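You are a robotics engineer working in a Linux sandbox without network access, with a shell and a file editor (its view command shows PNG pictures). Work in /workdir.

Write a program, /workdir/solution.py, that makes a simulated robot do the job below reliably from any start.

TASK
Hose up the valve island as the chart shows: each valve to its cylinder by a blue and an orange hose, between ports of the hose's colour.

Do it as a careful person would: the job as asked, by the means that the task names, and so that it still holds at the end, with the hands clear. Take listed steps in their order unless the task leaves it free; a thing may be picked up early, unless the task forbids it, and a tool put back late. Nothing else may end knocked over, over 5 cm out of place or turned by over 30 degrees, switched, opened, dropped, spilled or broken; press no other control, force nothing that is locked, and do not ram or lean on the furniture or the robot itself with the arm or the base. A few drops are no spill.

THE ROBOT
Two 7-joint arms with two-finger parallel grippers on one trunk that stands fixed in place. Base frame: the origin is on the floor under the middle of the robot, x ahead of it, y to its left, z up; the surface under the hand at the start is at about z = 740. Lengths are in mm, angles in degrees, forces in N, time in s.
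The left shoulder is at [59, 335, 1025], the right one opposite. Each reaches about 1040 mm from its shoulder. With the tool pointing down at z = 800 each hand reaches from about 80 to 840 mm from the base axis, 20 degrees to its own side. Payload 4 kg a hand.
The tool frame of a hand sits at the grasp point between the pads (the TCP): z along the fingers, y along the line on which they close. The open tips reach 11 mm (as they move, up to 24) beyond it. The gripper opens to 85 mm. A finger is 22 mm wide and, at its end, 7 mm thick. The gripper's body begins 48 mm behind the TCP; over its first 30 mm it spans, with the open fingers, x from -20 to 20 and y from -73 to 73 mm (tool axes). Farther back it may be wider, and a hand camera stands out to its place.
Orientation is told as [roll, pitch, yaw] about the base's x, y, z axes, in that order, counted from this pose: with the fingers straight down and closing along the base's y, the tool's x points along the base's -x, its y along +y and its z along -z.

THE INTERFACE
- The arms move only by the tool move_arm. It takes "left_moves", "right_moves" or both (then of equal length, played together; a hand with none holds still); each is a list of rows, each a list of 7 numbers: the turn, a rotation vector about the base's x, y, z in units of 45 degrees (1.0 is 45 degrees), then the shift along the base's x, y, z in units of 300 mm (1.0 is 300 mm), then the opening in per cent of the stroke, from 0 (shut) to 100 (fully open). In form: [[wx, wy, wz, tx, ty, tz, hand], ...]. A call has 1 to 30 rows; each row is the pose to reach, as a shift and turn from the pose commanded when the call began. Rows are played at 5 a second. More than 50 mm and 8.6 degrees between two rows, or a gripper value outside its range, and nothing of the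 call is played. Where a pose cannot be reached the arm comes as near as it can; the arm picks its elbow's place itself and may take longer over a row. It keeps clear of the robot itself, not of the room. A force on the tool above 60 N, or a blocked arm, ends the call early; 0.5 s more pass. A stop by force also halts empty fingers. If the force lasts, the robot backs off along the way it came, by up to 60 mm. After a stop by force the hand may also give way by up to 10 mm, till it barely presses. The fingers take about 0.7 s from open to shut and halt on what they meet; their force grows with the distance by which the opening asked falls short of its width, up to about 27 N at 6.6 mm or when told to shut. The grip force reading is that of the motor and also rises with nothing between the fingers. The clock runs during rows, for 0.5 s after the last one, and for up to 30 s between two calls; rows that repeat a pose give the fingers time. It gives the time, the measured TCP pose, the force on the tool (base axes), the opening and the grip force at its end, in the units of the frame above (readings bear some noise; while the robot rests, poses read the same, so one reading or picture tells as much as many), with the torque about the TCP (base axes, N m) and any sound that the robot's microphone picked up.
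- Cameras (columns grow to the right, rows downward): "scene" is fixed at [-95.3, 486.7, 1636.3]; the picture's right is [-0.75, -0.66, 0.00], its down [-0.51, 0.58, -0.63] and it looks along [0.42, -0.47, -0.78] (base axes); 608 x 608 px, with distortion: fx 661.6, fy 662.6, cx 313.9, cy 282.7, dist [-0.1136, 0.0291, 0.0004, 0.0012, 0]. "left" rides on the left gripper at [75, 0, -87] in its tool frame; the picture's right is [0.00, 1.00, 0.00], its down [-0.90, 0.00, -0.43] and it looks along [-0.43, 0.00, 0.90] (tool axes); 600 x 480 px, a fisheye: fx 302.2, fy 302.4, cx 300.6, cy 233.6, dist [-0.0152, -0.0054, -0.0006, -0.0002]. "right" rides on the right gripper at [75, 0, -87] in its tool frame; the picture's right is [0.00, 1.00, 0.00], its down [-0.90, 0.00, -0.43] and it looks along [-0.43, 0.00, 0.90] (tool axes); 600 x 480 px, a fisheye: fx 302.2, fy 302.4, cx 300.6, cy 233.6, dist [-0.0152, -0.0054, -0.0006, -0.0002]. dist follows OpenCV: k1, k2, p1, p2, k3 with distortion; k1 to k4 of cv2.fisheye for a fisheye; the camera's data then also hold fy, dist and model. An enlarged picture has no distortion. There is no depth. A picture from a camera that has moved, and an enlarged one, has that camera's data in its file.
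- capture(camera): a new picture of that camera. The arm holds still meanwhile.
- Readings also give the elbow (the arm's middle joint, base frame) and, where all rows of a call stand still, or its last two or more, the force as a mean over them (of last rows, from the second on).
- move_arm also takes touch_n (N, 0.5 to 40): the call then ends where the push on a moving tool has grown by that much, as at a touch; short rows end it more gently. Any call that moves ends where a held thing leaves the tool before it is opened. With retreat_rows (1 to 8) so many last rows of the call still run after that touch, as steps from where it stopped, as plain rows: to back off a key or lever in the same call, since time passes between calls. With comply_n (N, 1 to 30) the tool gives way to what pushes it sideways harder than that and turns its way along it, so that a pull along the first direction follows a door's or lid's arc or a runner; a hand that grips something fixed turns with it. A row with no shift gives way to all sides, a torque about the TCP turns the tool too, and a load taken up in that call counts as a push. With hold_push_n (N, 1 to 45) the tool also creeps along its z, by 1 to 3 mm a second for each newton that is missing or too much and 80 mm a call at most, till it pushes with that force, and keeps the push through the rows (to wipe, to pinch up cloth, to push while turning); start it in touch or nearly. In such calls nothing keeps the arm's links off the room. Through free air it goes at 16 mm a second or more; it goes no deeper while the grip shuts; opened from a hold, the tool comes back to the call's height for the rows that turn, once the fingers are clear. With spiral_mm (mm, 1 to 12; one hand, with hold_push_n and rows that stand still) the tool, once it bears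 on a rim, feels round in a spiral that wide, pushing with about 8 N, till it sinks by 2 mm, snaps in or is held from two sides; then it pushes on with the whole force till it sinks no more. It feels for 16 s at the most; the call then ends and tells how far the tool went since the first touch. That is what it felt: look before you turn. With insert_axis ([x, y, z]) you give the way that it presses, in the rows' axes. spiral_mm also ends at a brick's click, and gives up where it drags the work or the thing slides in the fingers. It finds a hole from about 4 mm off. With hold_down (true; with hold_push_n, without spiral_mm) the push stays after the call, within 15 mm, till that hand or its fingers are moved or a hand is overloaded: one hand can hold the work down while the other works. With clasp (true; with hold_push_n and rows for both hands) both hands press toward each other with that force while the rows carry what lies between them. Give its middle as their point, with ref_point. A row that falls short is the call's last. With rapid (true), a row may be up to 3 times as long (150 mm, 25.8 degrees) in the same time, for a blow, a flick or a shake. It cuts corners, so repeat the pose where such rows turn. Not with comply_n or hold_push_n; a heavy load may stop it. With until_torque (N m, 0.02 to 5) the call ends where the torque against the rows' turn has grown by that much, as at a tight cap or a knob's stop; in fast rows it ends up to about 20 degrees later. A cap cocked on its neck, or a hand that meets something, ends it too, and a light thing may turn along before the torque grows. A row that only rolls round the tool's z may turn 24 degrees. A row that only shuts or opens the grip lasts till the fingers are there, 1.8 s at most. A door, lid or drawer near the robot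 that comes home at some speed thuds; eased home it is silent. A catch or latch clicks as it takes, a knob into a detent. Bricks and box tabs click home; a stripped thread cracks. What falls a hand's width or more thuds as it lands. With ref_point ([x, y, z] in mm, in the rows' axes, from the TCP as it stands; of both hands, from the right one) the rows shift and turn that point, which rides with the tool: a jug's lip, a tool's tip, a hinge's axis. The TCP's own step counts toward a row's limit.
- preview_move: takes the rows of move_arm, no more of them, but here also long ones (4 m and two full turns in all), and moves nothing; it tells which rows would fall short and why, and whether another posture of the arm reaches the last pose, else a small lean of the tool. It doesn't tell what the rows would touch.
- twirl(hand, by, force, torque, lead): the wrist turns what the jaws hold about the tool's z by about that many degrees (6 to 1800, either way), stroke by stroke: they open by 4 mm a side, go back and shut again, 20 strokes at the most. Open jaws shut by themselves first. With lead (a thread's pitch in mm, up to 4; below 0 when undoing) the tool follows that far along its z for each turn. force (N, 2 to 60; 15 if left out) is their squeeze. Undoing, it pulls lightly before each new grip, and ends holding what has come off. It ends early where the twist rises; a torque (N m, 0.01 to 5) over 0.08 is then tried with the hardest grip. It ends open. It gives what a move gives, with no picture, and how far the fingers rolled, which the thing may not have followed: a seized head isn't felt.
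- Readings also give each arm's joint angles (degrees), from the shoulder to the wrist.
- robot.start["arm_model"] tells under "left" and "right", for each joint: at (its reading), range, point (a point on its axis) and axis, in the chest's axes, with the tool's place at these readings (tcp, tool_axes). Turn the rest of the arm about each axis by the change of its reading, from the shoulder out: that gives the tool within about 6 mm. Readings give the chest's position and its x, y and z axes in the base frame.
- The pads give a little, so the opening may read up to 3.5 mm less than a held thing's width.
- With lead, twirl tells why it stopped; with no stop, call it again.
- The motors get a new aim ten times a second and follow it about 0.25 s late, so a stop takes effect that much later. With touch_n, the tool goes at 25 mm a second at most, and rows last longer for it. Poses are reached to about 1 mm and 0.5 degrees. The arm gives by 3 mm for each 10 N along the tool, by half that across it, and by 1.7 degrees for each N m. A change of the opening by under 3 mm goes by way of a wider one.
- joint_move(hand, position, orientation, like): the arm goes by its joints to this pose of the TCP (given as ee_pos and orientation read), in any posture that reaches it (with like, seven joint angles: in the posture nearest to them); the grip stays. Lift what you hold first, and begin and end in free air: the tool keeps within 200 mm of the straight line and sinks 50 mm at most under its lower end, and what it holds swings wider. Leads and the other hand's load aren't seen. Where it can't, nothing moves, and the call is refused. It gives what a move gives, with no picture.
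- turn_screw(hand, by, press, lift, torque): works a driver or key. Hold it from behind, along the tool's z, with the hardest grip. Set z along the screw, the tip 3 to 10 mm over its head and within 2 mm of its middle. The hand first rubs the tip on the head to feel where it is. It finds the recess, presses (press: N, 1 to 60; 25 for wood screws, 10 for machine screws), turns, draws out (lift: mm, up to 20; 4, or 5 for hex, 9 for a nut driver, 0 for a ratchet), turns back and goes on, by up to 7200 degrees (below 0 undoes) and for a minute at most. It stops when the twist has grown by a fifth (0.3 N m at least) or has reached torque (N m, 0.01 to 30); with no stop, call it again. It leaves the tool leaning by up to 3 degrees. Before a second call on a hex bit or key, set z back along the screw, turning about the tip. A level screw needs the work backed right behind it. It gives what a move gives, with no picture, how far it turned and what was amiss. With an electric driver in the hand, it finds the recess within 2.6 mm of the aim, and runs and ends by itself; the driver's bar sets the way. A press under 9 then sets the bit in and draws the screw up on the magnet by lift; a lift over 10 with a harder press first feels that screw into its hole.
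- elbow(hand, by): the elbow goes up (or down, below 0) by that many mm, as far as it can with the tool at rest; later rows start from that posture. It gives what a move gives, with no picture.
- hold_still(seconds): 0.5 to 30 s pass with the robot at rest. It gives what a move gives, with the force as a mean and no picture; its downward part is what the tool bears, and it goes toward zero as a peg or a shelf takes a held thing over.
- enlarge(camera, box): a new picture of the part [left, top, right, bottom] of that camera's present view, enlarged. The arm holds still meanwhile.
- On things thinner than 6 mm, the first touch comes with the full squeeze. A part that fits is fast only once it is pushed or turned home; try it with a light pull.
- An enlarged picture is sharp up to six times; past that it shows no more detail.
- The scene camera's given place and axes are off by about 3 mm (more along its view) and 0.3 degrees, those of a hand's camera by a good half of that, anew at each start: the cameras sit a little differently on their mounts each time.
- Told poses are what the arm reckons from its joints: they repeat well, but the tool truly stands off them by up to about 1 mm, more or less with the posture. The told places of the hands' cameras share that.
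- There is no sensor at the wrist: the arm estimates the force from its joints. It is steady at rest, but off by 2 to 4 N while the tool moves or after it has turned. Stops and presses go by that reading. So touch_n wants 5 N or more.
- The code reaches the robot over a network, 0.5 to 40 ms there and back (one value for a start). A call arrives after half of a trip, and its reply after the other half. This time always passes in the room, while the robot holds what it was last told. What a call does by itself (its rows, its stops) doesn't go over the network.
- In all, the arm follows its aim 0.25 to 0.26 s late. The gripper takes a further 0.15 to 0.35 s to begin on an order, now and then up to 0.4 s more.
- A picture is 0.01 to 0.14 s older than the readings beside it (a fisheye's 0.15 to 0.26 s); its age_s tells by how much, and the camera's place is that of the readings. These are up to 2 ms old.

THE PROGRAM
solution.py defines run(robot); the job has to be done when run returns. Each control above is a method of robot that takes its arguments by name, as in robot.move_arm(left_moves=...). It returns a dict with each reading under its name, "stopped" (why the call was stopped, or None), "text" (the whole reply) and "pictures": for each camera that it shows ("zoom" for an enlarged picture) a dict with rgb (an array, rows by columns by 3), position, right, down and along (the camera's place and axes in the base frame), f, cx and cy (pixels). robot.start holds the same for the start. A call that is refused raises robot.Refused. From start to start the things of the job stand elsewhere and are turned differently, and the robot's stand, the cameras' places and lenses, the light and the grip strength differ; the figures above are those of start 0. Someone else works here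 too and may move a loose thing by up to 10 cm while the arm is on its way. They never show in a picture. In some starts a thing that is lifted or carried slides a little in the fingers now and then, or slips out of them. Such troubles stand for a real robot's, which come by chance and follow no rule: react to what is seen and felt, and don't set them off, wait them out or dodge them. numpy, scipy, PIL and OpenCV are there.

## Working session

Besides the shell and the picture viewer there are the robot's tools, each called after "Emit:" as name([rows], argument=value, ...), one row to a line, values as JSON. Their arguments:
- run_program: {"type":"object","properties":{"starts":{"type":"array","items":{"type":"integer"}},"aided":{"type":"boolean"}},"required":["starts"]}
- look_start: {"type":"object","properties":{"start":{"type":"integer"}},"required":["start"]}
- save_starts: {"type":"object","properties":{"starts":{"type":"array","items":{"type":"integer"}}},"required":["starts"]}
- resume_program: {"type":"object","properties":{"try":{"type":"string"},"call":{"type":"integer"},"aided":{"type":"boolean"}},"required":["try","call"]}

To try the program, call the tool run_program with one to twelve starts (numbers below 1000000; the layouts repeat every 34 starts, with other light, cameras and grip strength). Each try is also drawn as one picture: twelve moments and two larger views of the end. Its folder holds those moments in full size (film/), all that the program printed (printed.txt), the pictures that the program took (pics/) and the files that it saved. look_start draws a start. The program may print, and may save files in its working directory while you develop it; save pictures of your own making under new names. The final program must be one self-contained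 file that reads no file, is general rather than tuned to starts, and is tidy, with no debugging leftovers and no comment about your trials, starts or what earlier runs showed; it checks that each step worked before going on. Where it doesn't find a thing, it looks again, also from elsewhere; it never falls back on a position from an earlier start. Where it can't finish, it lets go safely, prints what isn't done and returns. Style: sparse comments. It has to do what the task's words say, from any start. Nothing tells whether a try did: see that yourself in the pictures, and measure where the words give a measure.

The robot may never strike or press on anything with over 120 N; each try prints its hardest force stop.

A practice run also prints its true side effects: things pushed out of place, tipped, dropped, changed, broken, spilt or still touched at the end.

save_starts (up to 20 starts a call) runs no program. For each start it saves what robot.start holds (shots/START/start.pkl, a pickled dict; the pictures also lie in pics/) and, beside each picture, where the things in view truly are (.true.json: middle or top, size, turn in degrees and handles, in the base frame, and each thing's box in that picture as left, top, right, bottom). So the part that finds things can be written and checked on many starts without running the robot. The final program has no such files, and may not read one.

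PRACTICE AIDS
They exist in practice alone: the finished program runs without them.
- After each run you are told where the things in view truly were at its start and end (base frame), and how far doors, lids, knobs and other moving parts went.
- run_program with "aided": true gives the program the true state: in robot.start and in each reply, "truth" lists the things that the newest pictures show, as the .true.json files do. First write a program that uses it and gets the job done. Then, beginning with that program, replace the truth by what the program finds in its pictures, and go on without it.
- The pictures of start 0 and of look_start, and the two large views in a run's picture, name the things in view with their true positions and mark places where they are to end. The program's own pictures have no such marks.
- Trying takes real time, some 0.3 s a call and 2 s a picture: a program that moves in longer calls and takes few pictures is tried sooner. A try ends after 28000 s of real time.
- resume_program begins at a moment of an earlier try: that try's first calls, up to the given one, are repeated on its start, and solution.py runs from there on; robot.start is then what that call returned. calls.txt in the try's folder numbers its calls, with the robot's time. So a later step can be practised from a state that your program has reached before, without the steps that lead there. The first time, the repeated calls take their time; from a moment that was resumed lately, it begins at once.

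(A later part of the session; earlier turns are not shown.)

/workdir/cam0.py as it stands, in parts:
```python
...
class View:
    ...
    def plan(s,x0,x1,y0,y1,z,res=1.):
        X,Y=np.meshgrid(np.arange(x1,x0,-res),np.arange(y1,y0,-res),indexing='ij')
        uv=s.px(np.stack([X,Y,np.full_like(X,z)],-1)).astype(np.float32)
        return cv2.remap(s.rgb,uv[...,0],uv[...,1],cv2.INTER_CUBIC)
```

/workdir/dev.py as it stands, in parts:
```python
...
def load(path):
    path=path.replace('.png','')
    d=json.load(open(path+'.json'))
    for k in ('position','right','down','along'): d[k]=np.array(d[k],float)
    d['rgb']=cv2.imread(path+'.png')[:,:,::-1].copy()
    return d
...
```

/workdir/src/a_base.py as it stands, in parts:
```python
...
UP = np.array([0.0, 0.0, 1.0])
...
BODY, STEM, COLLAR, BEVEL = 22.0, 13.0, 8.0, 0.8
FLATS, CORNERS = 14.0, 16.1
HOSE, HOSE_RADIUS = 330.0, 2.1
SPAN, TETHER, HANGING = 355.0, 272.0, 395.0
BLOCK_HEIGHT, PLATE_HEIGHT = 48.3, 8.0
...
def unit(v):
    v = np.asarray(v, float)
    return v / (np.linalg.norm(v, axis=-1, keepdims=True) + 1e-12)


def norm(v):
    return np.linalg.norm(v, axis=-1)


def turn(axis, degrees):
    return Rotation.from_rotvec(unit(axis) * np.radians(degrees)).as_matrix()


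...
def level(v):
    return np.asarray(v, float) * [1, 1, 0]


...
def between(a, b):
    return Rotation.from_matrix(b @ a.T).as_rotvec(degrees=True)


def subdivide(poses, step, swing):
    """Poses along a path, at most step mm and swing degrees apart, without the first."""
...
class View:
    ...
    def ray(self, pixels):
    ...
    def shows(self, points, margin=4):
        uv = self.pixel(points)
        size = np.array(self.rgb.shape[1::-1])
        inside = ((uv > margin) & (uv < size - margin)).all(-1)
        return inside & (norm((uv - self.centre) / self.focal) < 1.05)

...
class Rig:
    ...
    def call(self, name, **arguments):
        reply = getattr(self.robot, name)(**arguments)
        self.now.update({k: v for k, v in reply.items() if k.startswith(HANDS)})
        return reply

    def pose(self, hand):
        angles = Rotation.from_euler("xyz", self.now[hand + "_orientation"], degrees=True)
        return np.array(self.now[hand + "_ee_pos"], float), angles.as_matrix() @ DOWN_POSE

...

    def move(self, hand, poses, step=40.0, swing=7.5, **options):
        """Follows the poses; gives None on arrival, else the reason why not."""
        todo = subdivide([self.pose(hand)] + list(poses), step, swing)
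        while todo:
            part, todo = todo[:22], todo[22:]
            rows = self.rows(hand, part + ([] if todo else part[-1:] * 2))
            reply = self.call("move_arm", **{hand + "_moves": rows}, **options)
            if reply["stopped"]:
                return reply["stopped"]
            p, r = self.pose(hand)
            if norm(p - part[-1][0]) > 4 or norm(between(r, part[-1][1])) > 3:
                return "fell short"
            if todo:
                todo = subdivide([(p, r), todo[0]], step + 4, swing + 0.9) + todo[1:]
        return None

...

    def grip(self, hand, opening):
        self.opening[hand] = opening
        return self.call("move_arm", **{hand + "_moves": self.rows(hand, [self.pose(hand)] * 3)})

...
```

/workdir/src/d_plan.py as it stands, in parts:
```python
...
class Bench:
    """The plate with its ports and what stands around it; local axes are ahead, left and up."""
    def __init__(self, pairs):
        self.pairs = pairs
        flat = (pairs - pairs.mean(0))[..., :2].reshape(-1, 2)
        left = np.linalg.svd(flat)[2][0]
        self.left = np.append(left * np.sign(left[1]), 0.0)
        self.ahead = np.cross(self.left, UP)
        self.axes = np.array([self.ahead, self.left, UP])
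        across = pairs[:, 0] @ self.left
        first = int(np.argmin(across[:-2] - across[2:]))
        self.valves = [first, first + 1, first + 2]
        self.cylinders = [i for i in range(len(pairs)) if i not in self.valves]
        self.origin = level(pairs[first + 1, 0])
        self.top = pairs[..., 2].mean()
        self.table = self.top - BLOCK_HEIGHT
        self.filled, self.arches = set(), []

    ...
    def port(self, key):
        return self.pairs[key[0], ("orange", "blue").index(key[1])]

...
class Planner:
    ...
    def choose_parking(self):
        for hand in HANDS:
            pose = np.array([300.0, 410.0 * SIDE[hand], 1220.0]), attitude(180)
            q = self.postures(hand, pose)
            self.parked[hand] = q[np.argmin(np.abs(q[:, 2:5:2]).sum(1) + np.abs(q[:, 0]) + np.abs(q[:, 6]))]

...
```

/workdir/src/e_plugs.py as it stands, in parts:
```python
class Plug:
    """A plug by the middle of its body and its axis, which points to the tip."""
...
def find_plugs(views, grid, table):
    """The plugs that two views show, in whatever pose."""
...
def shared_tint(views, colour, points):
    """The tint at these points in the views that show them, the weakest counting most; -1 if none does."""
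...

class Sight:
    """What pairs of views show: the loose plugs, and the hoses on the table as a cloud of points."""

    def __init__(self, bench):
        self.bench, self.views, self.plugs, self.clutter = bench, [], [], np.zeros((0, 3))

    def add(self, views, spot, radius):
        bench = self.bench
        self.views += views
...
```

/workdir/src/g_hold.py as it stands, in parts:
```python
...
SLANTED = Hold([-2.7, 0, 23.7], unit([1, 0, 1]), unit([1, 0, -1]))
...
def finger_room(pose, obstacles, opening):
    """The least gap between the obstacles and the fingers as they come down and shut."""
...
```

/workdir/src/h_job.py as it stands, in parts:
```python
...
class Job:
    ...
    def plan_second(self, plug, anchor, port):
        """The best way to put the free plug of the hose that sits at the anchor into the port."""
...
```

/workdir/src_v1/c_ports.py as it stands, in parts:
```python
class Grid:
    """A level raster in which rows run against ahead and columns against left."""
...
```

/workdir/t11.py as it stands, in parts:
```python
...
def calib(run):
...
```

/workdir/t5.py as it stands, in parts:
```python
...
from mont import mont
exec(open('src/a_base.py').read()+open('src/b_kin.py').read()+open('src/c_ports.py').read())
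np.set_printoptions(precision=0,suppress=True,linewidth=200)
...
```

View /workdir/tmp/a.png

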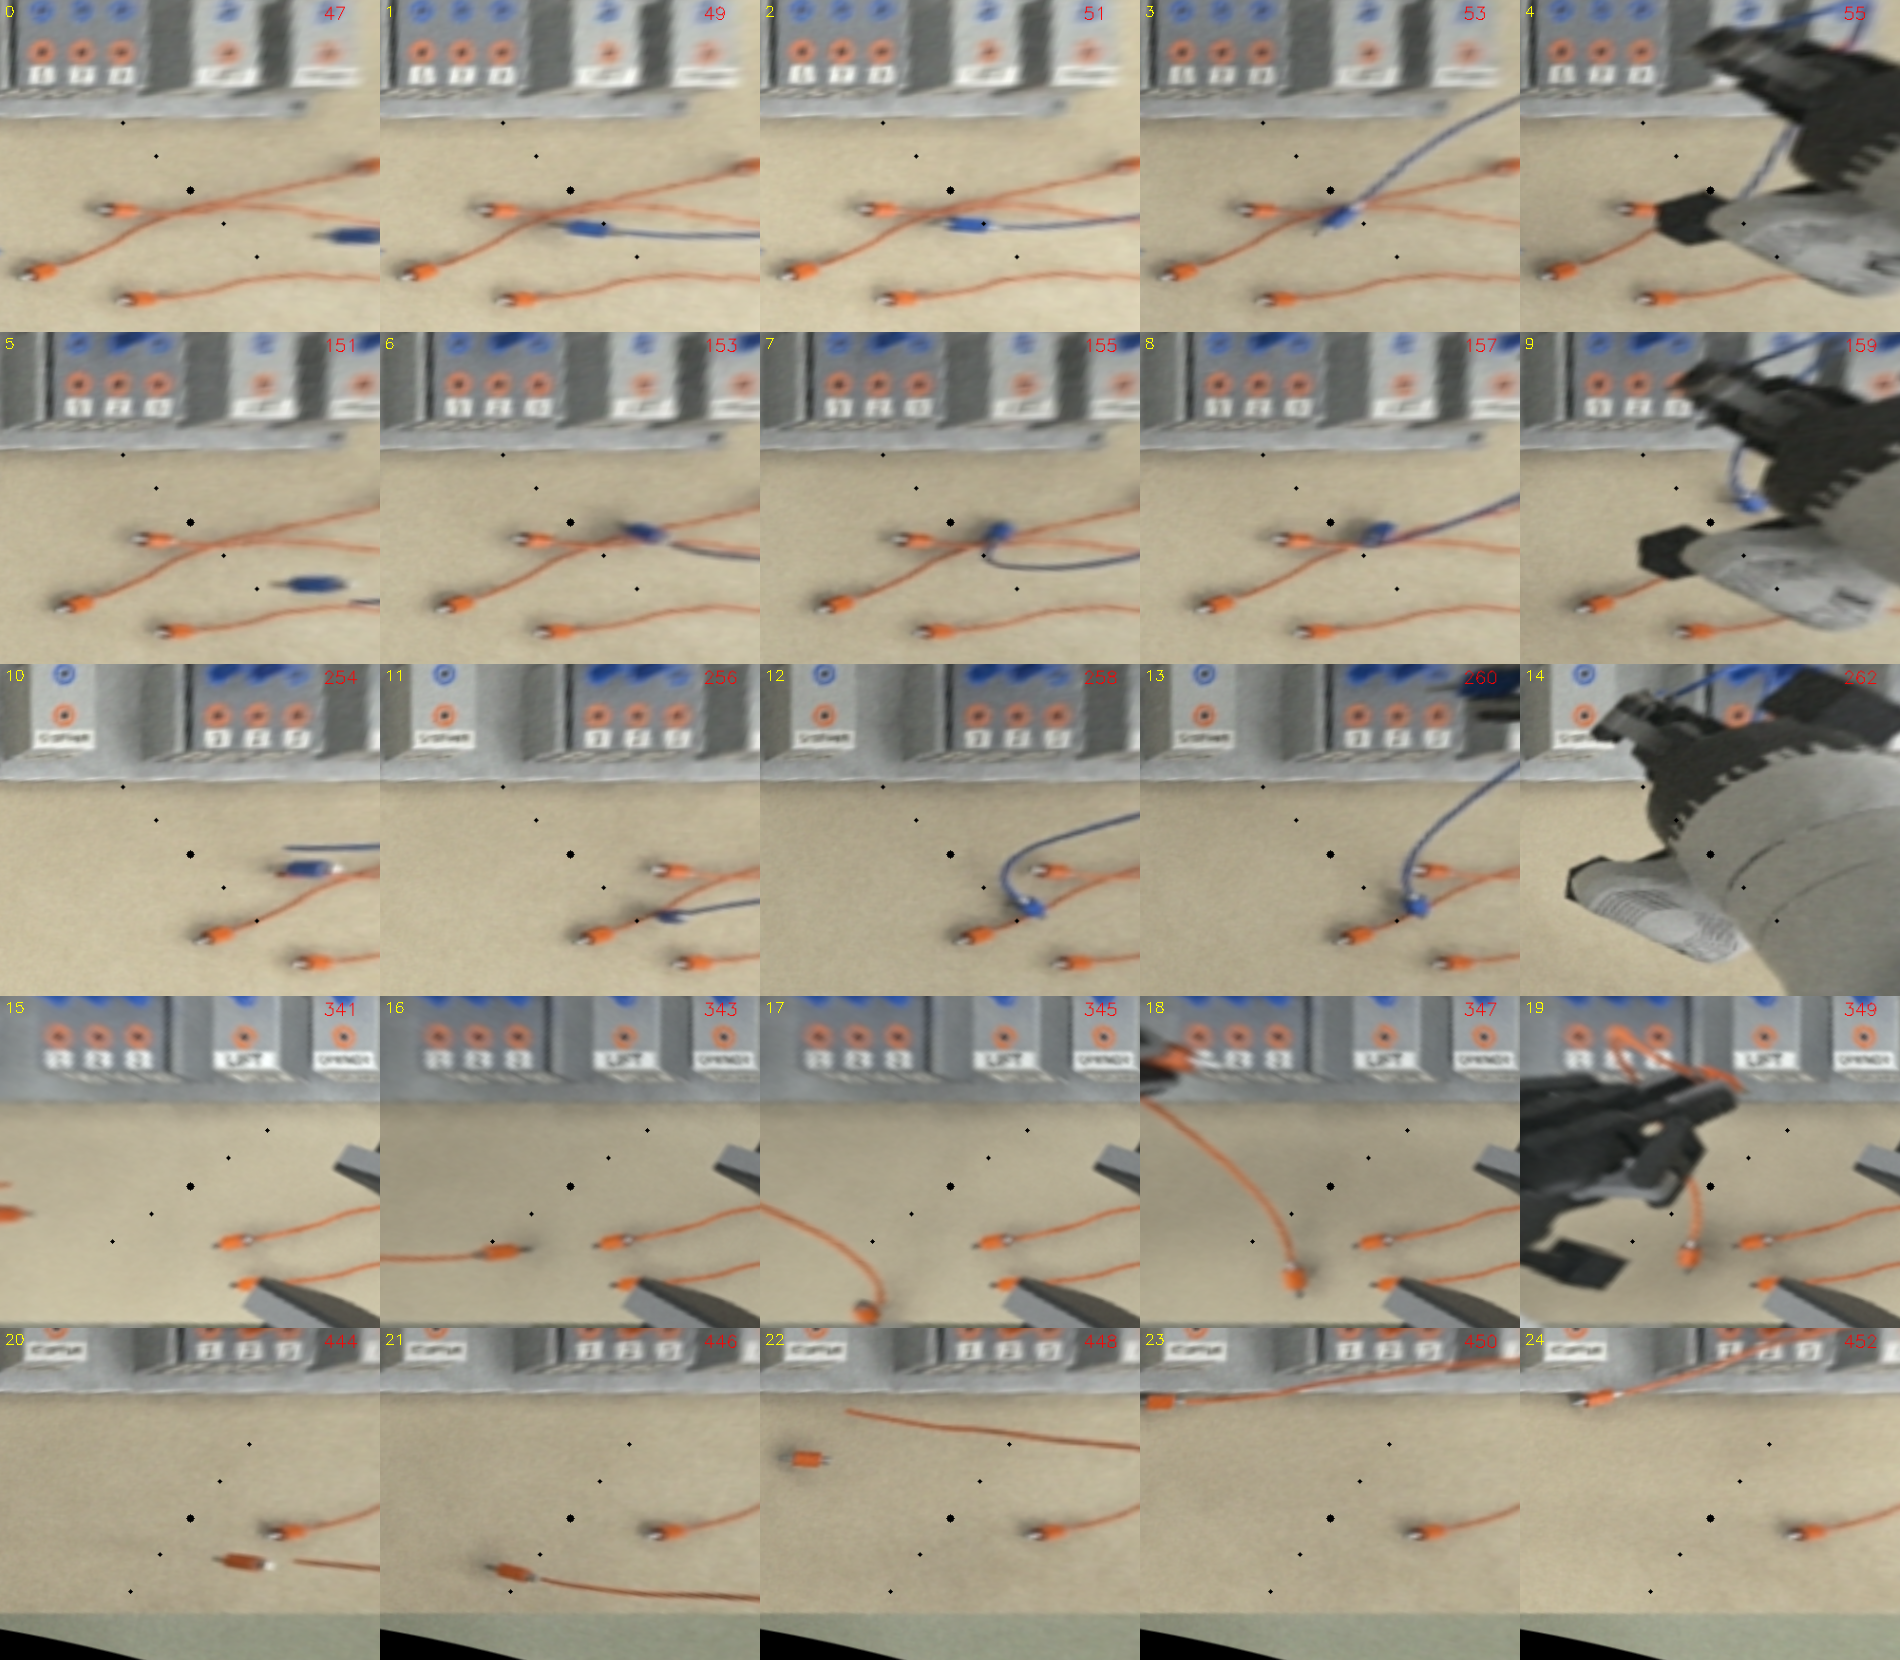

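```bash
cd /workdir && cat > t18.py <<'E'
from t11 import *
import sys,time
L,b0,V=calib('013_start12')
class R: start=L[0][2]; Refused=Exception
for p in R.start['pictures'].values():
    for k in('position','right','down','along'): p[k]=np.array(p[k])
job=Job(R); job.plan.choose_parking()
def place(x,y):
    job.bench=job.plan.bench=Bench(b0.pairs-b0.origin+[x,y,0]); return job.bench
if __name__=='__main__':
  for x,y in eval(sys.argv[1]):
    b=place(x,y)
    for col in ('blue',):
      for A,B in ((2,5),(5,2),(3,0),(0,3)):
        out=[]
        for a in (-55,-40,-20,0,20,40,55):
            ax=turn(UP,a)@-b.ahead; pl=Plug(col,level(b.port((A,col)))+265*ax+747*UP,ax)
            t=job.plan_second(pl,b.port((A,col)),(B,col))
            out.append('%3d:%s'%(a,'  --  ' if t is None else '%s%5.1f'%(t.hand[0],t.cost)))
        print(x,y,col,A,B,' '.join(out),flush=True)
E
(time python3 t18.py "[(470,0),(470,-200),(570,-100)]") > tmp/o1 2>&1 & python3 t18.py "[(670,0),(670,-200)]"; wait; cat tmp/o1; python3 - <<'E'
import json,glob,collections
for i in range(34):
    import pickle
    t=json.load(open(glob.glob(f'/workdir/shots/{i}/**/*scene.true.json',recursive=True)[0]))
    if i==0: print(str(t)[:600])
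E
```

```text
670 0 blue 2 5 -55:  --   -40:r 11.1 -20:  --     0:  --    20:  --    40:l  7.6  55:  --  
670 0 blue 5 2 -55:  --   -40:r  0.4 -20:r  1.7   0:r 10.1  20:r  8.8  40:r  2.3  55:r  1.7
670 0 blue 3 0 -55:  --   -40:r  1.8 -20:r  4.6   0:  --    20:  --    40:  --    55:  --  
670 0 blue 0 3 -55:l  1.7 -40:l  4.3 -20:  --     0:l  8.5  20:l  1.4  40:l  0.4  55:  --  
670 -200 blue 2 5 -55:r  0.7 -40:r  0.5 -20:r  2.2   0:r  9.4  20:  --    40:r  3.7  55:  --  
670 -200 blue 5 2 -55:  --   -40:r  1.3 -20:r 11.0   0:r 11.0  20:r  3.4  40:r  1.6  55:r  1.6
670 -200 blue 3 0 -55:  --   -40:r  0.5 -20:r  1.7   0:r 10.2  20:r  8.4  40:r  2.2  55:  --  
670 -200 blue 0 3 -55:r  7.6 -40:r  2.0 -20:r  7.0   0:  --    20:  --    40:  --    55:  --  
470 0 blue 2 5 -55:r  1.0 -40:r  1.0 -20:r  1.1   0:r  0.9  20:r  0.8  40:l  1.5  55:  --  
470 0 blue 5 2 -55:  --   -40:r  0.4 -20:r  0.3   0:r  0.4  20:r  0.3  40:r  1.2  55:r  1.5
470 0 blue 3 0 -55:  --   -40:r  1.1 -20:r  0.3   0:r  0.1  20:r  0.2  40:l  0.9  55:  --  
470 0 blue 0 3 -55:l  1.5 -40:l  1.2 -20:l  0.6   0:l  0.1  20:l  0.3  40:l  0.4  55:  --  
470 -200 blue 2 5 -55:r  1.0 -40:r  1.0 -20:r  1.1   0:r  1.3  20:r  1.8  40:r  1.1  55:  --  
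470 -200 blue 5 2 -55:  --   -40:r  0.4 -20:r  0.3   0:r  2.1  20:r  2.6  40:r  2.1  55:r  2.3
470 -200 blue 3 0 -55:  --   -40:r  0.4 -20:r  0.3   0:r  0.4  20:r  0.4  40:r  1.2  55:  --  
470 -200 blue 0 3 -55:r  1.0 -40:r  1.0 -20:r  1.1   0:r  0.8  20:r  0.8  40:l  1.6  55:  --  
570 -100 blue 2 5 -55:r  0.6 -40:r  0.4 -20:r  0.5   0:r  0.7  20:l  1.7  40:r  2.2  55:  --  
570 -100 blue 5 2 -55:  --   -40:r  0.4 -20:r  0.3   0:r  0.7  20:r  2.2  40:r  1.9  55:r  1.6
570 -100 blue 3 0 -55:  --   -40:r  0.4 -20:r  0.2   0:r  0.1  20:l  2.2  40:r  2.1  55:  --  
570 -100 blue 0 3 -55:r  1.6 -40:r  1.1 -20:r  0.9   0:l  0.1  20:l  0.2  40:l  0.4  55:  --  

real	0m21.789s
user	0m21.422s
sys	0m0.204s
{'time_s': 0.0, 'things': [{'name': 'blue air hose', 'centre': [251.0, 132.0, 743.0], 'corners': [[233.0, 296.0, 747.0], [257.0, -33.0, 747.0], [257.0, -33.0, 747.0], [233.0, 296.0, 747.0]], 'top_z': 747.0, 'box': [254, 329, 364, 455]}, {'name': 'blue hose plug', 'centre': [258.0, -52.0, 747.0], 'size': [16.0, 14.0, 43.0], 'yaw': 4.0, 'tilt': 90, 'foot_top_z': [740.0, 753.0], 'box': [361, 312, 379, 331]}, {'name': 'blue hose plug', 'centre': [232.0, 316.0, 747.0], 'size': [16.0, 14.0, 43.0], 'yaw': 4.0, 'tilt': 90, 'foot_top_z': [740.0, 753.0]}, {'name': 'blue air hose', 'centre': [325.0, 200.
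```

```bash
cd /workdir && python3 - <<'E'
s=open('src/a_base.py').read()
s=s.replace('SPAN, TETHER, HANGING = 355.0, 272.0, 395.0','TETHER, HANGING = 266.0, 368.0')
a=s.index('    def move(self'); b=s.index('    def grip(self')
s=s[:a]+'''    def play(self, hand, rows, goal, **options):
        """Gives None if the rows took the hand to the goal, else the reason why not."""
        stop = self.call("move_arm", **{hand + "_moves": rows}, **options)["stopped"]
        p, r = self.pose(hand)
        return stop or ("fell short" if norm(p - goal[0]) > 4 or norm(between(r, goal[1])) > 3 else None)

    def move(self, hand, poses, step=40.0, swing=7.5, **options):
        """Follows the poses; gives None on arrival, else the reason why not."""
        todo = subdivide([self.pose(hand)] + list(poses), step, swing)
        while todo:
            part, todo = subdivide([self.pose(hand), todo[0]], 49.0, 8.4) + todo[1:20], todo[20:]
            stop = self.play(hand, self.rows(hand, part + ([] if todo else part[-1:] * 2)), part[-1], **options)
            if stop:
                return stop
        return None

    def glide(self, hand, poses, step=36.0):
        """Like move, but it gains and loses speed over the time in which a hanging hose swings to and fro."""
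        todo = subdivide([self.pose(hand)] + list(poses), step, 6.5)
        easing = np.convolve(np.ones(5) / 5, np.ones(6) / 6)
        for part in np.array_split(np.arange(len(todo)), -(-len(todo) // 20)):
            rows = np.array(self.rows(hand, [todo[i] for i in part]))
            steps = np.diff(rows[:, :6], axis=0, prepend=0)
            eased = np.cumsum([np.convolve(column, easing) for column in steps.T], 1).T
            stop = self.play(hand, [[*row, rows[0, 6]] for row in eased.tolist()], todo[part[-1]])
            if stop:
                return stop
        return None

'''+s[b:]
open('src/a_base.py','w').write(s)

s=open('src/d_plan.py').read()
s=s.replace("self.filled, self.arches = set(), []","self.filled, self.arches, self.clutter = set(), [], np.zeros((0, 3))")
open('src/d_plan.py','w').write(s)

s=open('src/e_plugs.py').read()
a=s.index('class Sight')
s=s[:a]+'''def without(points, plug, hose=None):
    """Those of the points that lie off the plug and, if it is given, off its hose and that hose's other plug."""
    off, axis = level(points - plug.centre), unit(level(plug.axis))
    keep = (np.abs(off @ axis) > BODY / 2 + 3) | (np.abs(off @ np.cross(UP, axis)) > CORNERS / 2 + 2)
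    if hose is not None and len(points):
        keep &= cKDTree(hose[:, :2]).query(points[:, :2])[0] > 5
        keep &= norm(level(points - far_end(hose))) > 22
    return points[keep]


def far_end(hose):
    return hose[-1] + (COLLAR + BODY / 2) * unit(hose[-1] - hose[-4])


class Sight:
    """What pairs of views show: the loose plugs, and the hoses on the table as a cloud of points."""

    def __init__(self, bench):
        self.bench, self.views, self.plugs, self.clutter = bench, [], [], np.zeros((0, 3))

    def add(self, views, spot, radius, heights=(2.5,)):
        bench = self.bench
        self.views += views
        grid = Grid(spot, bench.ahead, (-radius, radius), (-radius, radius), 1.0)
        ports = bench.pairs.reshape(-1, 3)
        for plug in find_plugs(views, grid, bench.table):
            off = plug.centre - ports
            in_port = (norm(off[:, :2]) < 12) & (off[:, 2] < 8 + 20 * (abs(plug.axis[2]) > 0.7))
            twin = next((p for p in self.plugs if norm(p.centre - plug.centre) < 11), None)
            plug.range = norm(level(plug.centre - spot))
            if not in_port.any() and (twin is None or plug.range < twin.range):
                self.plugs = [p for p in self.plugs if p is not twin] + [plug]

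        def in_view(points):
            return views[0].shows(points) & views[1].shows(points) & (np.abs((points - spot) @ bench.axes[:2].T) < radius).all(-1)

        clouds = []
        for points in (grid.points(bench.table + height) for height in heights):
            tint = np.maximum(shared_tint(views, "blue", points), shared_tint(views, "orange", points))
            clouds.append(points[in_view(points) & (tint > 0.8)])
        self.clutter = np.vstack([self.clutter] + clouds)
        bench.clutter = np.vstack([bench.clutter[~in_view(bench.clutter)], clouds[0]])
        return self

    def obstacles(self, plug):
        """Balls (x, y, z, radius) for all but this plug."""
        points = without(self.clutter, plug)
        balls = [[*(p.centre + t * p.axis), r] for p in self.plugs if norm(p.centre - plug.centre) > 11
                 for t, r in ((-16, 4), (-6, 8), (6, 8), (16, 3.5), (22, 3.5))]
        return np.vstack([np.column_stack([points, np.ones(len(points))]), np.reshape(balls, (-1, 4))])
'''
open('src/e_plugs.py','w').write(s)
E
cat > t19.py <<'E'
from t11 import *
for run in ('010_start12','013_start12'):
  L,b,V=calib(run)
  idx=[i for i,(n,kw,r) in enumerate(L) if n=='enlarge' and 149<kw['box'][2]-kw['box'][0]<200]
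  for i,j in [(i,i+2) for i in idx if i+2 in idx]:
    vs=[V[i],V[j]]
    a,c=[v.ray(np.array(v.rgb.shape[1::-1])/2) for v in vs]
    s,t=np.linalg.lstsq(np.column_stack([a,-c]), vs[1].origin-vs[0].origin, rcond=None)[0]
    spot=vs[0].origin+s*a
    if s>238: continue
    out=[]
    for hs in ((2.5,),(2.5,14),(2.5,14,25)):
        S=Sight(b).add(vs,spot,62,hs); p=min(S.plugs,key=lambda p:norm(p.centre-spot))
        out.append([finger_room(SLANTED.pose(p.centre,p.axis),S.obstacles(p),o) for o in (32,22)])
    print(run,j,np.array(out).ravel())
E
python3 t19.py; python3 pic.py 010_start12 4 0.7 433 435 155 157
```

```text
010_start12 31 [10.43 10.43  6.26  6.26  6.26  6.26]
010_start12 58 [-1.89 -0.52 -7.84 -5.5  -7.84 -5.5 ]
010_start12 67 [-1.85  0.53 -7.91 -5.68 -7.91 -5.69]
010_start12 85 [-1.99 -1.88 -8.15 -5.67 -8.15 -5.67]
010_start12 94 [-1.98 -1.64 -8.06 -5.64 -8.06 -5.64]
010_start12 112 [-2.06 -2.06 -5.52 -5.52 -5.52 -5.52]
010_start12 130 [-2.02 -2.02 -8.2  -5.67 -8.2  -5.67]
010_start12 139 [-2.03 -2.03 -6.84 -5.65 -6.84 -5.65]
010_start12 157 [-2.07  0.06 -6.23 -4.06 -6.23 -4.06]
010_start12 191 [-8.08 -8.08 -8.18 -8.08 -8.18 -8.08]
010_start12 210 [-8.12 -8.12 -8.12 -8.12 -8.12 -8.12]
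010_start12 229 [-8.08 -8.08 -8.08 -8.08 -8.08 -8.08]
010_start12 272 [10.02 10.02  6.53  6.53  3.79  3.79]
010_start12 318 [10.16 10.16  6.46  6.46  3.49  3.49]
010_start12 364 [9.85 9.85 6.68 6.68 3.61 3.61]
010_start12 386 [ 4.84  6.2   4.68  4.68 -5.27 -5.27]
010_start12 408 [10.54 10.54  6.41  6.41  6.41  6.41]
010_start12 435 [ 5.12  5.12 -3.45 -3.45 -3.45 -3.45]
010_start12 487 [9.88 9.88 6.72 6.72 3.28 3.28]
010_start12 527 [10.36 10.36  7.48  7.48  3.6   3.6 ]
010_start12 572 [5.23 5.23 5.23 5.23 5.23 5.23]
010_start12 618 [5.35 5.35 5.35 5.35 5.35 5.35]
010_start12 659 [9.66 9.66 6.77 6.77 3.77 3.77]
010_start12 681 [8.24 8.24 8.24 8.24 3.25 3.25]
010_start12 704 [10.39 10.39  6.64  6.64 -0.95 -0.72]
010_start12 731 [-2.29 -1.29 -4.4  -1.54 -6.95 -6.88]
010_start12 753 [-1.21  0.32 -7.33 -5.41 -7.39 -7.39]
010_start12 773 [-1.75 -0.23 -5.92 -4.35 -5.92 -5.65]
010_start12 791 [10.75 12.61  4.09  7.36  4.09  7.36]
010_start12 824 [-1.   -0.02 -3.9  -1.54 -6.97 -6.97]
010_start12 857 [ 0.54  0.86 -5.05 -3.04 -5.38 -4.1 ]
010_start12 876 [-0.97 -0.8  -6.85 -4.09 -6.85 -4.09]
010_start12 885 [ 0.72  0.72 -7.94 -4.72 -7.94 -4.72]
010_start12 907 [12.06 12.06  7.16  7.16  5.89  7.16]
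010_start12 944 [7.11 7.11 7.11 7.11 0.2  1.66]
013_start12 32 [10.49 10.49  6.49  6.49  6.49  6.49]
013_start12 78 [ 0.26  0.26 -7.89 -5.69 -7.89 -5.69]
013_start12 96 [ 0.33  0.33 -7.53 -5.36 -7.53 -5.36]
013_start12 136 [10.69 10.69  6.53  6.53  6.53  6.53]
013_start12 181 [9.62 9.62 6.81 6.81 3.09 3.09]
013_start12 199 [10.66 10.66  6.89  6.89  6.89  6.89]
013_start12 239 [10.44 10.44  6.99  6.99  6.99  6.99]
013_start12 286 [10.8  10.8   6.27  6.27  6.27  6.27]
013_start12 326 [10.88 10.88  6.42  6.42  6.42  6.42]
013_start12 373 [4.87 4.87 4.87 4.87 4.87 4.87]
013_start12 391 [10.53 10.53  6.47  6.47  6.47  6.47]
013_start12 429 [10.62 10.62  6.46  6.46  6.46  6.46]
```

View /workdir/tmp/a.png

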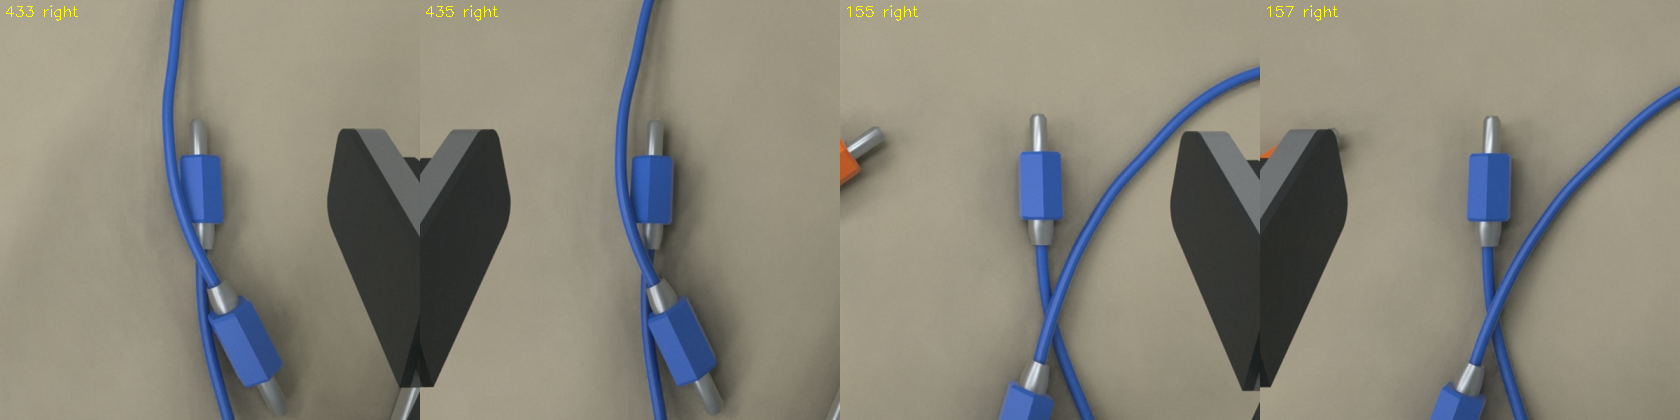

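```bash
cd /workdir && wc -l src/*.py && cat build.sh && cat src/a_base.py src/b_kin.py
```

```text
  245 src/a_base.py
   44 src/b_kin.py
  112 src/c_ports.py
  282 src/d_plan.py
  267 src/e_plugs.py
    6 src/f_chart.py
   86 src/g_hold.py
  366 src/h_job.py
   43 src/z_rec.py
 1451 total
cat src/[a-y]_*.py src/z_rec.py > solution.py && python3 -m py_compile solution.py && wc -l solution.py
"""Hoses up a valve island by its chart.

Both hand cameras are calibrated on the ports. Each plug is then taken off the table with a slanted
hand, stood upright, pressed into its port until it snaps and tried with a light pull.
"""

import itertools
from types import SimpleNamespace

import cv2
import numpy as np
from scipy import ndimage
from scipy.optimize import least_squares
from scipy.spatial import cKDTree
from scipy.spatial.transform import Rotation

HANDS = ("left", "right")
SIDE = {"left": 1, "right": -1}
UP = np.array([0.0, 0.0, 1.0])
DOWN_POSE = np.diag([-1.0, 1.0, -1.0])
TABLE = 740.0

# Sizes of the parts, in mm.
BODY, STEM, COLLAR, BEVEL = 22.0, 13.0, 8.0, 0.8
FLATS, CORNERS = 14.0, 16.1
HOSE, HOSE_RADIUS = 330.0, 2.1
TETHER, HANGING = 266.0, 368.0
BLOCK_HEIGHT, PLATE_HEIGHT = 48.3, 8.0
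RING_INNER, RING_OUTER, ROW_GAP = 6.0, 10.3, 40.0


class GiveUp(Exception):
    pass


def unit(v):
    v = np.asarray(v, float)
    return v / (np.linalg.norm(v, axis=-1, keepdims=True) + 1e-12)


def norm(v):
    return np.linalg.norm(v, axis=-1)


def turn(axis, degrees):
    return Rotation.from_rotvec(unit(axis) * np.radians(degrees)).as_matrix()


def heading(degrees):
    return np.array([np.cos(np.radians(degrees)), np.sin(np.radians(degrees)), 0.0])


def bearing(v):
    return np.degrees(np.arctan2(v[1], v[0]))


def wrap(degrees):
    return (degrees + 180.0) % 360.0 - 180.0


def level(v):
    return np.asarray(v, float) * [1, 1, 0]


def attitude(yaw, pitch=0.0):
    """The tool pointing down, its fingers swung ahead by pitch, then turned by yaw."""
    return turn(UP, yaw) @ turn([0, 1, 0], -pitch) @ DOWN_POSE


def between(a, b):
    return Rotation.from_matrix(b @ a.T).as_rotvec(degrees=True)


def subdivide(poses, step, swing):
    """Poses along a path, at most step mm and swing degrees apart, without the first."""
    out = []
    for (p0, r0), (p1, r1) in zip(poses, poses[1:]):
        w = between(r0, r1)
        n = int(max(1, np.ceil(norm(p1 - p0) / step), np.ceil(norm(w) / swing)))
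        parts = np.arange(1, n + 1)[:, None] / n
        turns = Rotation.from_rotvec(parts * w, degrees=True).as_matrix()
        out += [(p0 + (p1 - p0) * t, r @ r0) for t, r in zip(parts, turns)]
    return out


class View:
    """A picture with its camera model; fix is the camera's correction in the tool frame."""

    def __init__(self, picture, tool=None, fix=None):
        self.picture, self.tool = picture, tool
        self.rgb = picture["rgb"]
        u, _, vt = np.linalg.svd(np.array([picture[k] for k in ("right", "down", "along")], float))
        self.axes, self.origin = u @ vt, np.array(picture["position"], float)
        if fix is not None:
            self.origin = self.origin + tool[1] @ fix[:3]
            self.axes = self.axes @ Rotation.from_rotvec(tool[1] @ fix[3:], degrees=True).as_matrix().T
        self.focal = np.array([picture["f"], picture.get("fy", picture["f"])], float)
        self.centre = np.array([picture["cx"], picture["cy"]], float)
        self.fisheye = picture.get("model") == "fisheye"
        self.dist = np.array(picture.get("dist", np.zeros(5)), float)
        self._tints, self._chromas = None, {}

    def _spread(self, t):
        t2, k = t * t, self.dist
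        return 1 + t2 * (k[0] + t2 * (k[1] + t2 * (k[2] + t2 * k[3])))

    def pixel(self, points):
        q = (np.asarray(points, float) - self.origin) @ self.axes.T
        if self.fisheye:
            r = norm(q[..., :2]) + 1e-9
            t = np.minimum(np.arctan2(r, q[..., 2]), 1.5)
            return q[..., :2] * (t * self._spread(t) / r)[..., None] * self.focal + self.centre
        x = q[..., :2] / np.maximum(q[..., 2:], 1e-3)
        k1, k2, p1, p2, k3 = self.dist
        a, b = x[..., 0], x[..., 1]
        r2 = np.minimum(a * a + b * b, 2.0)
        g = 1 + r2 * (k1 + r2 * (k2 + r2 * k3))
        x = np.stack([a * g + 2 * p1 * a * b + p2 * (r2 + 2 * a * a),
                      b * g + p1 * (r2 + 2 * b * b) + 2 * p2 * a * b], -1)
        return x * self.focal + self.centre

    def ray(self, pixels):
        x = (np.asarray(pixels, float) - self.centre) / self.focal
        if self.fisheye:
            d = norm(x) + 1e-9
            t = d
            for _ in range(6):
                t = d / self._spread(t)
            return np.concatenate([x * (np.sin(t) / d)[..., None], np.cos(t)[..., None]], -1) @ self.axes
        if self.dist.any():
            x = cv2.undistortPoints(x.reshape(-1, 1, 2), np.eye(3), self.dist).reshape(x.shape)
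        return unit(np.concatenate([x, np.ones(x.shape[:-1] + (1,))], -1)) @ self.axes

    def on_level(self, pixels, z):
        d = self.ray(pixels)
        return self.origin + d * (z - self.origin[2]) / np.minimum(d[..., 2:], -1e-3)

    def sample(self, image, points):
        uv = self.pixel(points).astype(np.float32)
        grid = uv if uv.ndim == 3 else uv.reshape(-1, 1, 2)
        out = cv2.remap(image, grid[..., 0], grid[..., 1], cv2.INTER_LINEAR)
        return out.reshape(uv.shape[:-1] + image.shape[2:])

    def shows(self, points, margin=4):
        uv = self.pixel(points)
        size = np.array(self.rgb.shape[1::-1])
        inside = ((uv > margin) & (uv < size - margin)).all(-1)
        return inside & (norm((uv - self.centre) / self.focal) < 1.05)

    def tint(self, colour):
        """Per pixel, about 1 on a thing of that colour and 0 off it."""
        if self._tints is None:
            r, g, b = cv2.split(np.log(cv2.GaussianBlur(self.rgb.astype(np.float32), (0, 0), 0.6) + 10))
            self._tints = {"orange": np.clip((r - g - 0.14) / 0.4, 0, 1),
                           "blue": np.clip(np.minimum((b - r + 0.05) / 0.8, (b - g + 0.02) / 0.36), 0, 1)}
        return self._tints[colour]

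    def chroma(self, colour):
        """Like tint, but it falls off evenly across a blurred edge."""
        if colour not in self._chromas:
            rgb = cv2.GaussianBlur(self.rgb.astype(np.float32), (0, 0), 0.8)
            mix = np.float32({"blue": (-0.6, -0.4, 1.0), "orange": (1.0, -1.1, 0.0)}[colour])
            self._chromas[colour] = rgb @ mix / np.sqrt(rgb.max(2) + 10)
        return self._chromas[colour]


class Rig:
    """The robot, moved by absolute poses."""

    def __init__(self, robot):
        self.robot, self.now = robot, dict(robot.start)
        self.opening = {h: min(85.0, robot.start[h + "_width"]) for h in HANDS}
        self.fix = dict.fromkeys(HANDS)
        self.start_pose = {h: self.pose(h) for h in HANDS}

    def call(self, name, **arguments):
        reply = getattr(self.robot, name)(**arguments)
        self.now.update({k: v for k, v in reply.items() if k.startswith(HANDS)})
        return reply

    def pose(self, hand):
        angles = Rotation.from_euler("xyz", self.now[hand + "_orientation"], degrees=True)
        return np.array(self.now[hand + "_ee_pos"], float), angles.as_matrix() @ DOWN_POSE

    def joints(self, hand):
        return np.array(self.now[hand + "_joint angles"], float)

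    def width(self, hand):
        return self.now[hand + "_width"]

    def rows(self, hand, poses):
        p0, r0 = self.pose(hand)
        grip = float(np.clip(self.opening[hand] / 0.85, 0, 100))
        return [[*(between(r0, r) / 45).tolist(), *((p - p0) / 300).tolist(), grip] for p, r in poses]

    def play(self, hand, rows, goal, **options):
        """Gives None if the rows took the hand to the goal, else the reason why not."""
        stop = self.call("move_arm", **{hand + "_moves": rows}, **options)["stopped"]
        p, r = self.pose(hand)
        return stop or ("fell short" if norm(p - goal[0]) > 4 or norm(between(r, goal[1])) > 3 else None)

    def move(self, hand, poses, step=40.0, swing=7.5, **options):
        """Follows the poses; gives None on arrival, else the reason why not."""
        todo = subdivide([self.pose(hand)] + list(poses), step, swing)
        while todo:
            part, todo = subdivide([self.pose(hand), todo[0]], 49.0, 8.4) + todo[1:20], todo[20:]
            stop = self.play(hand, self.rows(hand, part + ([] if todo else part[-1:] * 2)), part[-1], **options)
            if stop:
                return stop
        return None

    def glide(self, hand, poses, step=36.0):
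        """Like move, but it gains and loses speed over the time in which a hanging hose swings to and fro."""
        todo = subdivide([self.pose(hand)] + list(poses), step, 6.5)
        easing = np.convolve(np.ones(5) / 5, np.ones(6) / 6)
        for part in np.array_split(np.arange(len(todo)), -(-len(todo) // 20)):
            rows = np.array(self.rows(hand, [todo[i] for i in part]))
            steps = np.diff(rows[:, :6], axis=0, prepend=0)
            eased = np.cumsum([np.convolve(column, easing) for column in steps.T], 1).T
            stop = self.play(hand, [[*row, rows[0, 6]] for row in eased.tolist()], todo[part[-1]])
            if stop:
                return stop
        return None

    def grip(self, hand, opening):
        self.opening[hand] = opening
        return self.call("move_arm", **{hand + "_moves": self.rows(hand, [self.pose(hand)] * 3)})

    def mounted(self, hand, picture):
        """The picture as a view from the hand's present pose; the camera's mount is taken as rigid."""
        first, (p0, r0), (p, r) = self.robot.start["pictures"][hand], self.start_pose[hand], self.pose(hand)
        place = {k: r @ r0.T @ first[k] for k in ("right", "down", "along")}
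        place["position"] = p + r @ r0.T @ (first["position"] - p0)
        return View({**picture, **place}, (p, r), self.fix[hand])

    def look(self, hand, target=None, radius=0.0):
        """A new picture, enlarged around the target if there is one."""
        if target is None:
            return self.mounted(hand, self.robot.capture(camera=hand)["pictures"][hand])
        camera = self.mounted(hand, self.robot.start["pictures"][hand])
        half = camera.focal * np.arctan2(radius, norm(target - camera.origin))
        size = np.array(camera.rgb.shape[1::-1])
        middle = np.clip(camera.pixel(target), 10, size - 10)
        box = [*np.maximum(middle - half, 0), *np.minimum(middle + half, size)]
        return self.mounted(hand, self.robot.enlarge(camera=hand, box=[int(v) for v in box])["pictures"]["zoom"])


class Arm:
    """Joint model of one arm; all methods take many postures at once."""

    def __init__(self, model, reading):
        axes = np.array(reading["chest axes"], float).T
        chest = np.array(reading["chest position"], float)
        self.zero = np.array(model["at"], float)
        self.low, self.high = np.array(model["range"], float).T
        self.points = np.array(model["point"]) @ axes.T + chest
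        self.axes = unit(np.array(model["axis"]) @ axes.T)
        self.tcp = axes @ model["tcp"] + chest
        self.tool = axes @ np.array(model["tool_axes"]).T
        self.cross = np.array([np.cross(np.eye(3), a) for a in self.axes])

    def forward(self, q):
        angle = np.radians(q - self.zero)
        r, t = np.tile(np.eye(3), (len(q), 1, 1)), np.zeros((len(q), 3))
        points, axes = [], []
        for i, k in enumerate(self.cross):
            a = angle[:, i, None, None]
            points.append(r @ self.points[i] + t)
            axes.append(r @ self.axes[i])
            r = r @ (np.eye(3) + np.sin(a) * k + (1 - np.cos(a)) * (k @ k))
            t = points[-1] - r @ self.points[i]
        return r @ self.tcp + t, r @ self.tool, np.stack(points, 1), np.stack(axes, 1)

    def approach(self, q, p, r, rounds=2):
        """Least joint motion toward the poses; gives the postures and how far they fall short."""
        for _ in range(rounds + 1):
            at, tool, points, axes = self.forward(q)
            error = np.hstack([(p - at) / 300, Rotation.from_matrix(r @ tool.transpose(0, 2, 1)).as_rotvec()])
            if _ == rounds:
                return q, 300 * norm(error)
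            jacobian = np.concatenate([np.cross(axes, at[:, None] - points) / 300, axes], -1)
            free = np.ones(q.shape + (1,))
            for _ in range(2):
                j = jacobian * free
                step = j @ np.linalg.solve(j.transpose(0, 2, 1) @ j + 1e-3 * np.eye(6), error[..., None])
                step = np.degrees(step[..., 0])
                free[((q >= self.high) & (step > 0)) | ((q <= self.low) & (step < 0))] = 0
            step *= np.minimum(1, 25 / (np.abs(step).max(1, keepdims=True) + 1e-9))
            q = np.clip(q + step, self.low, self.high)
```

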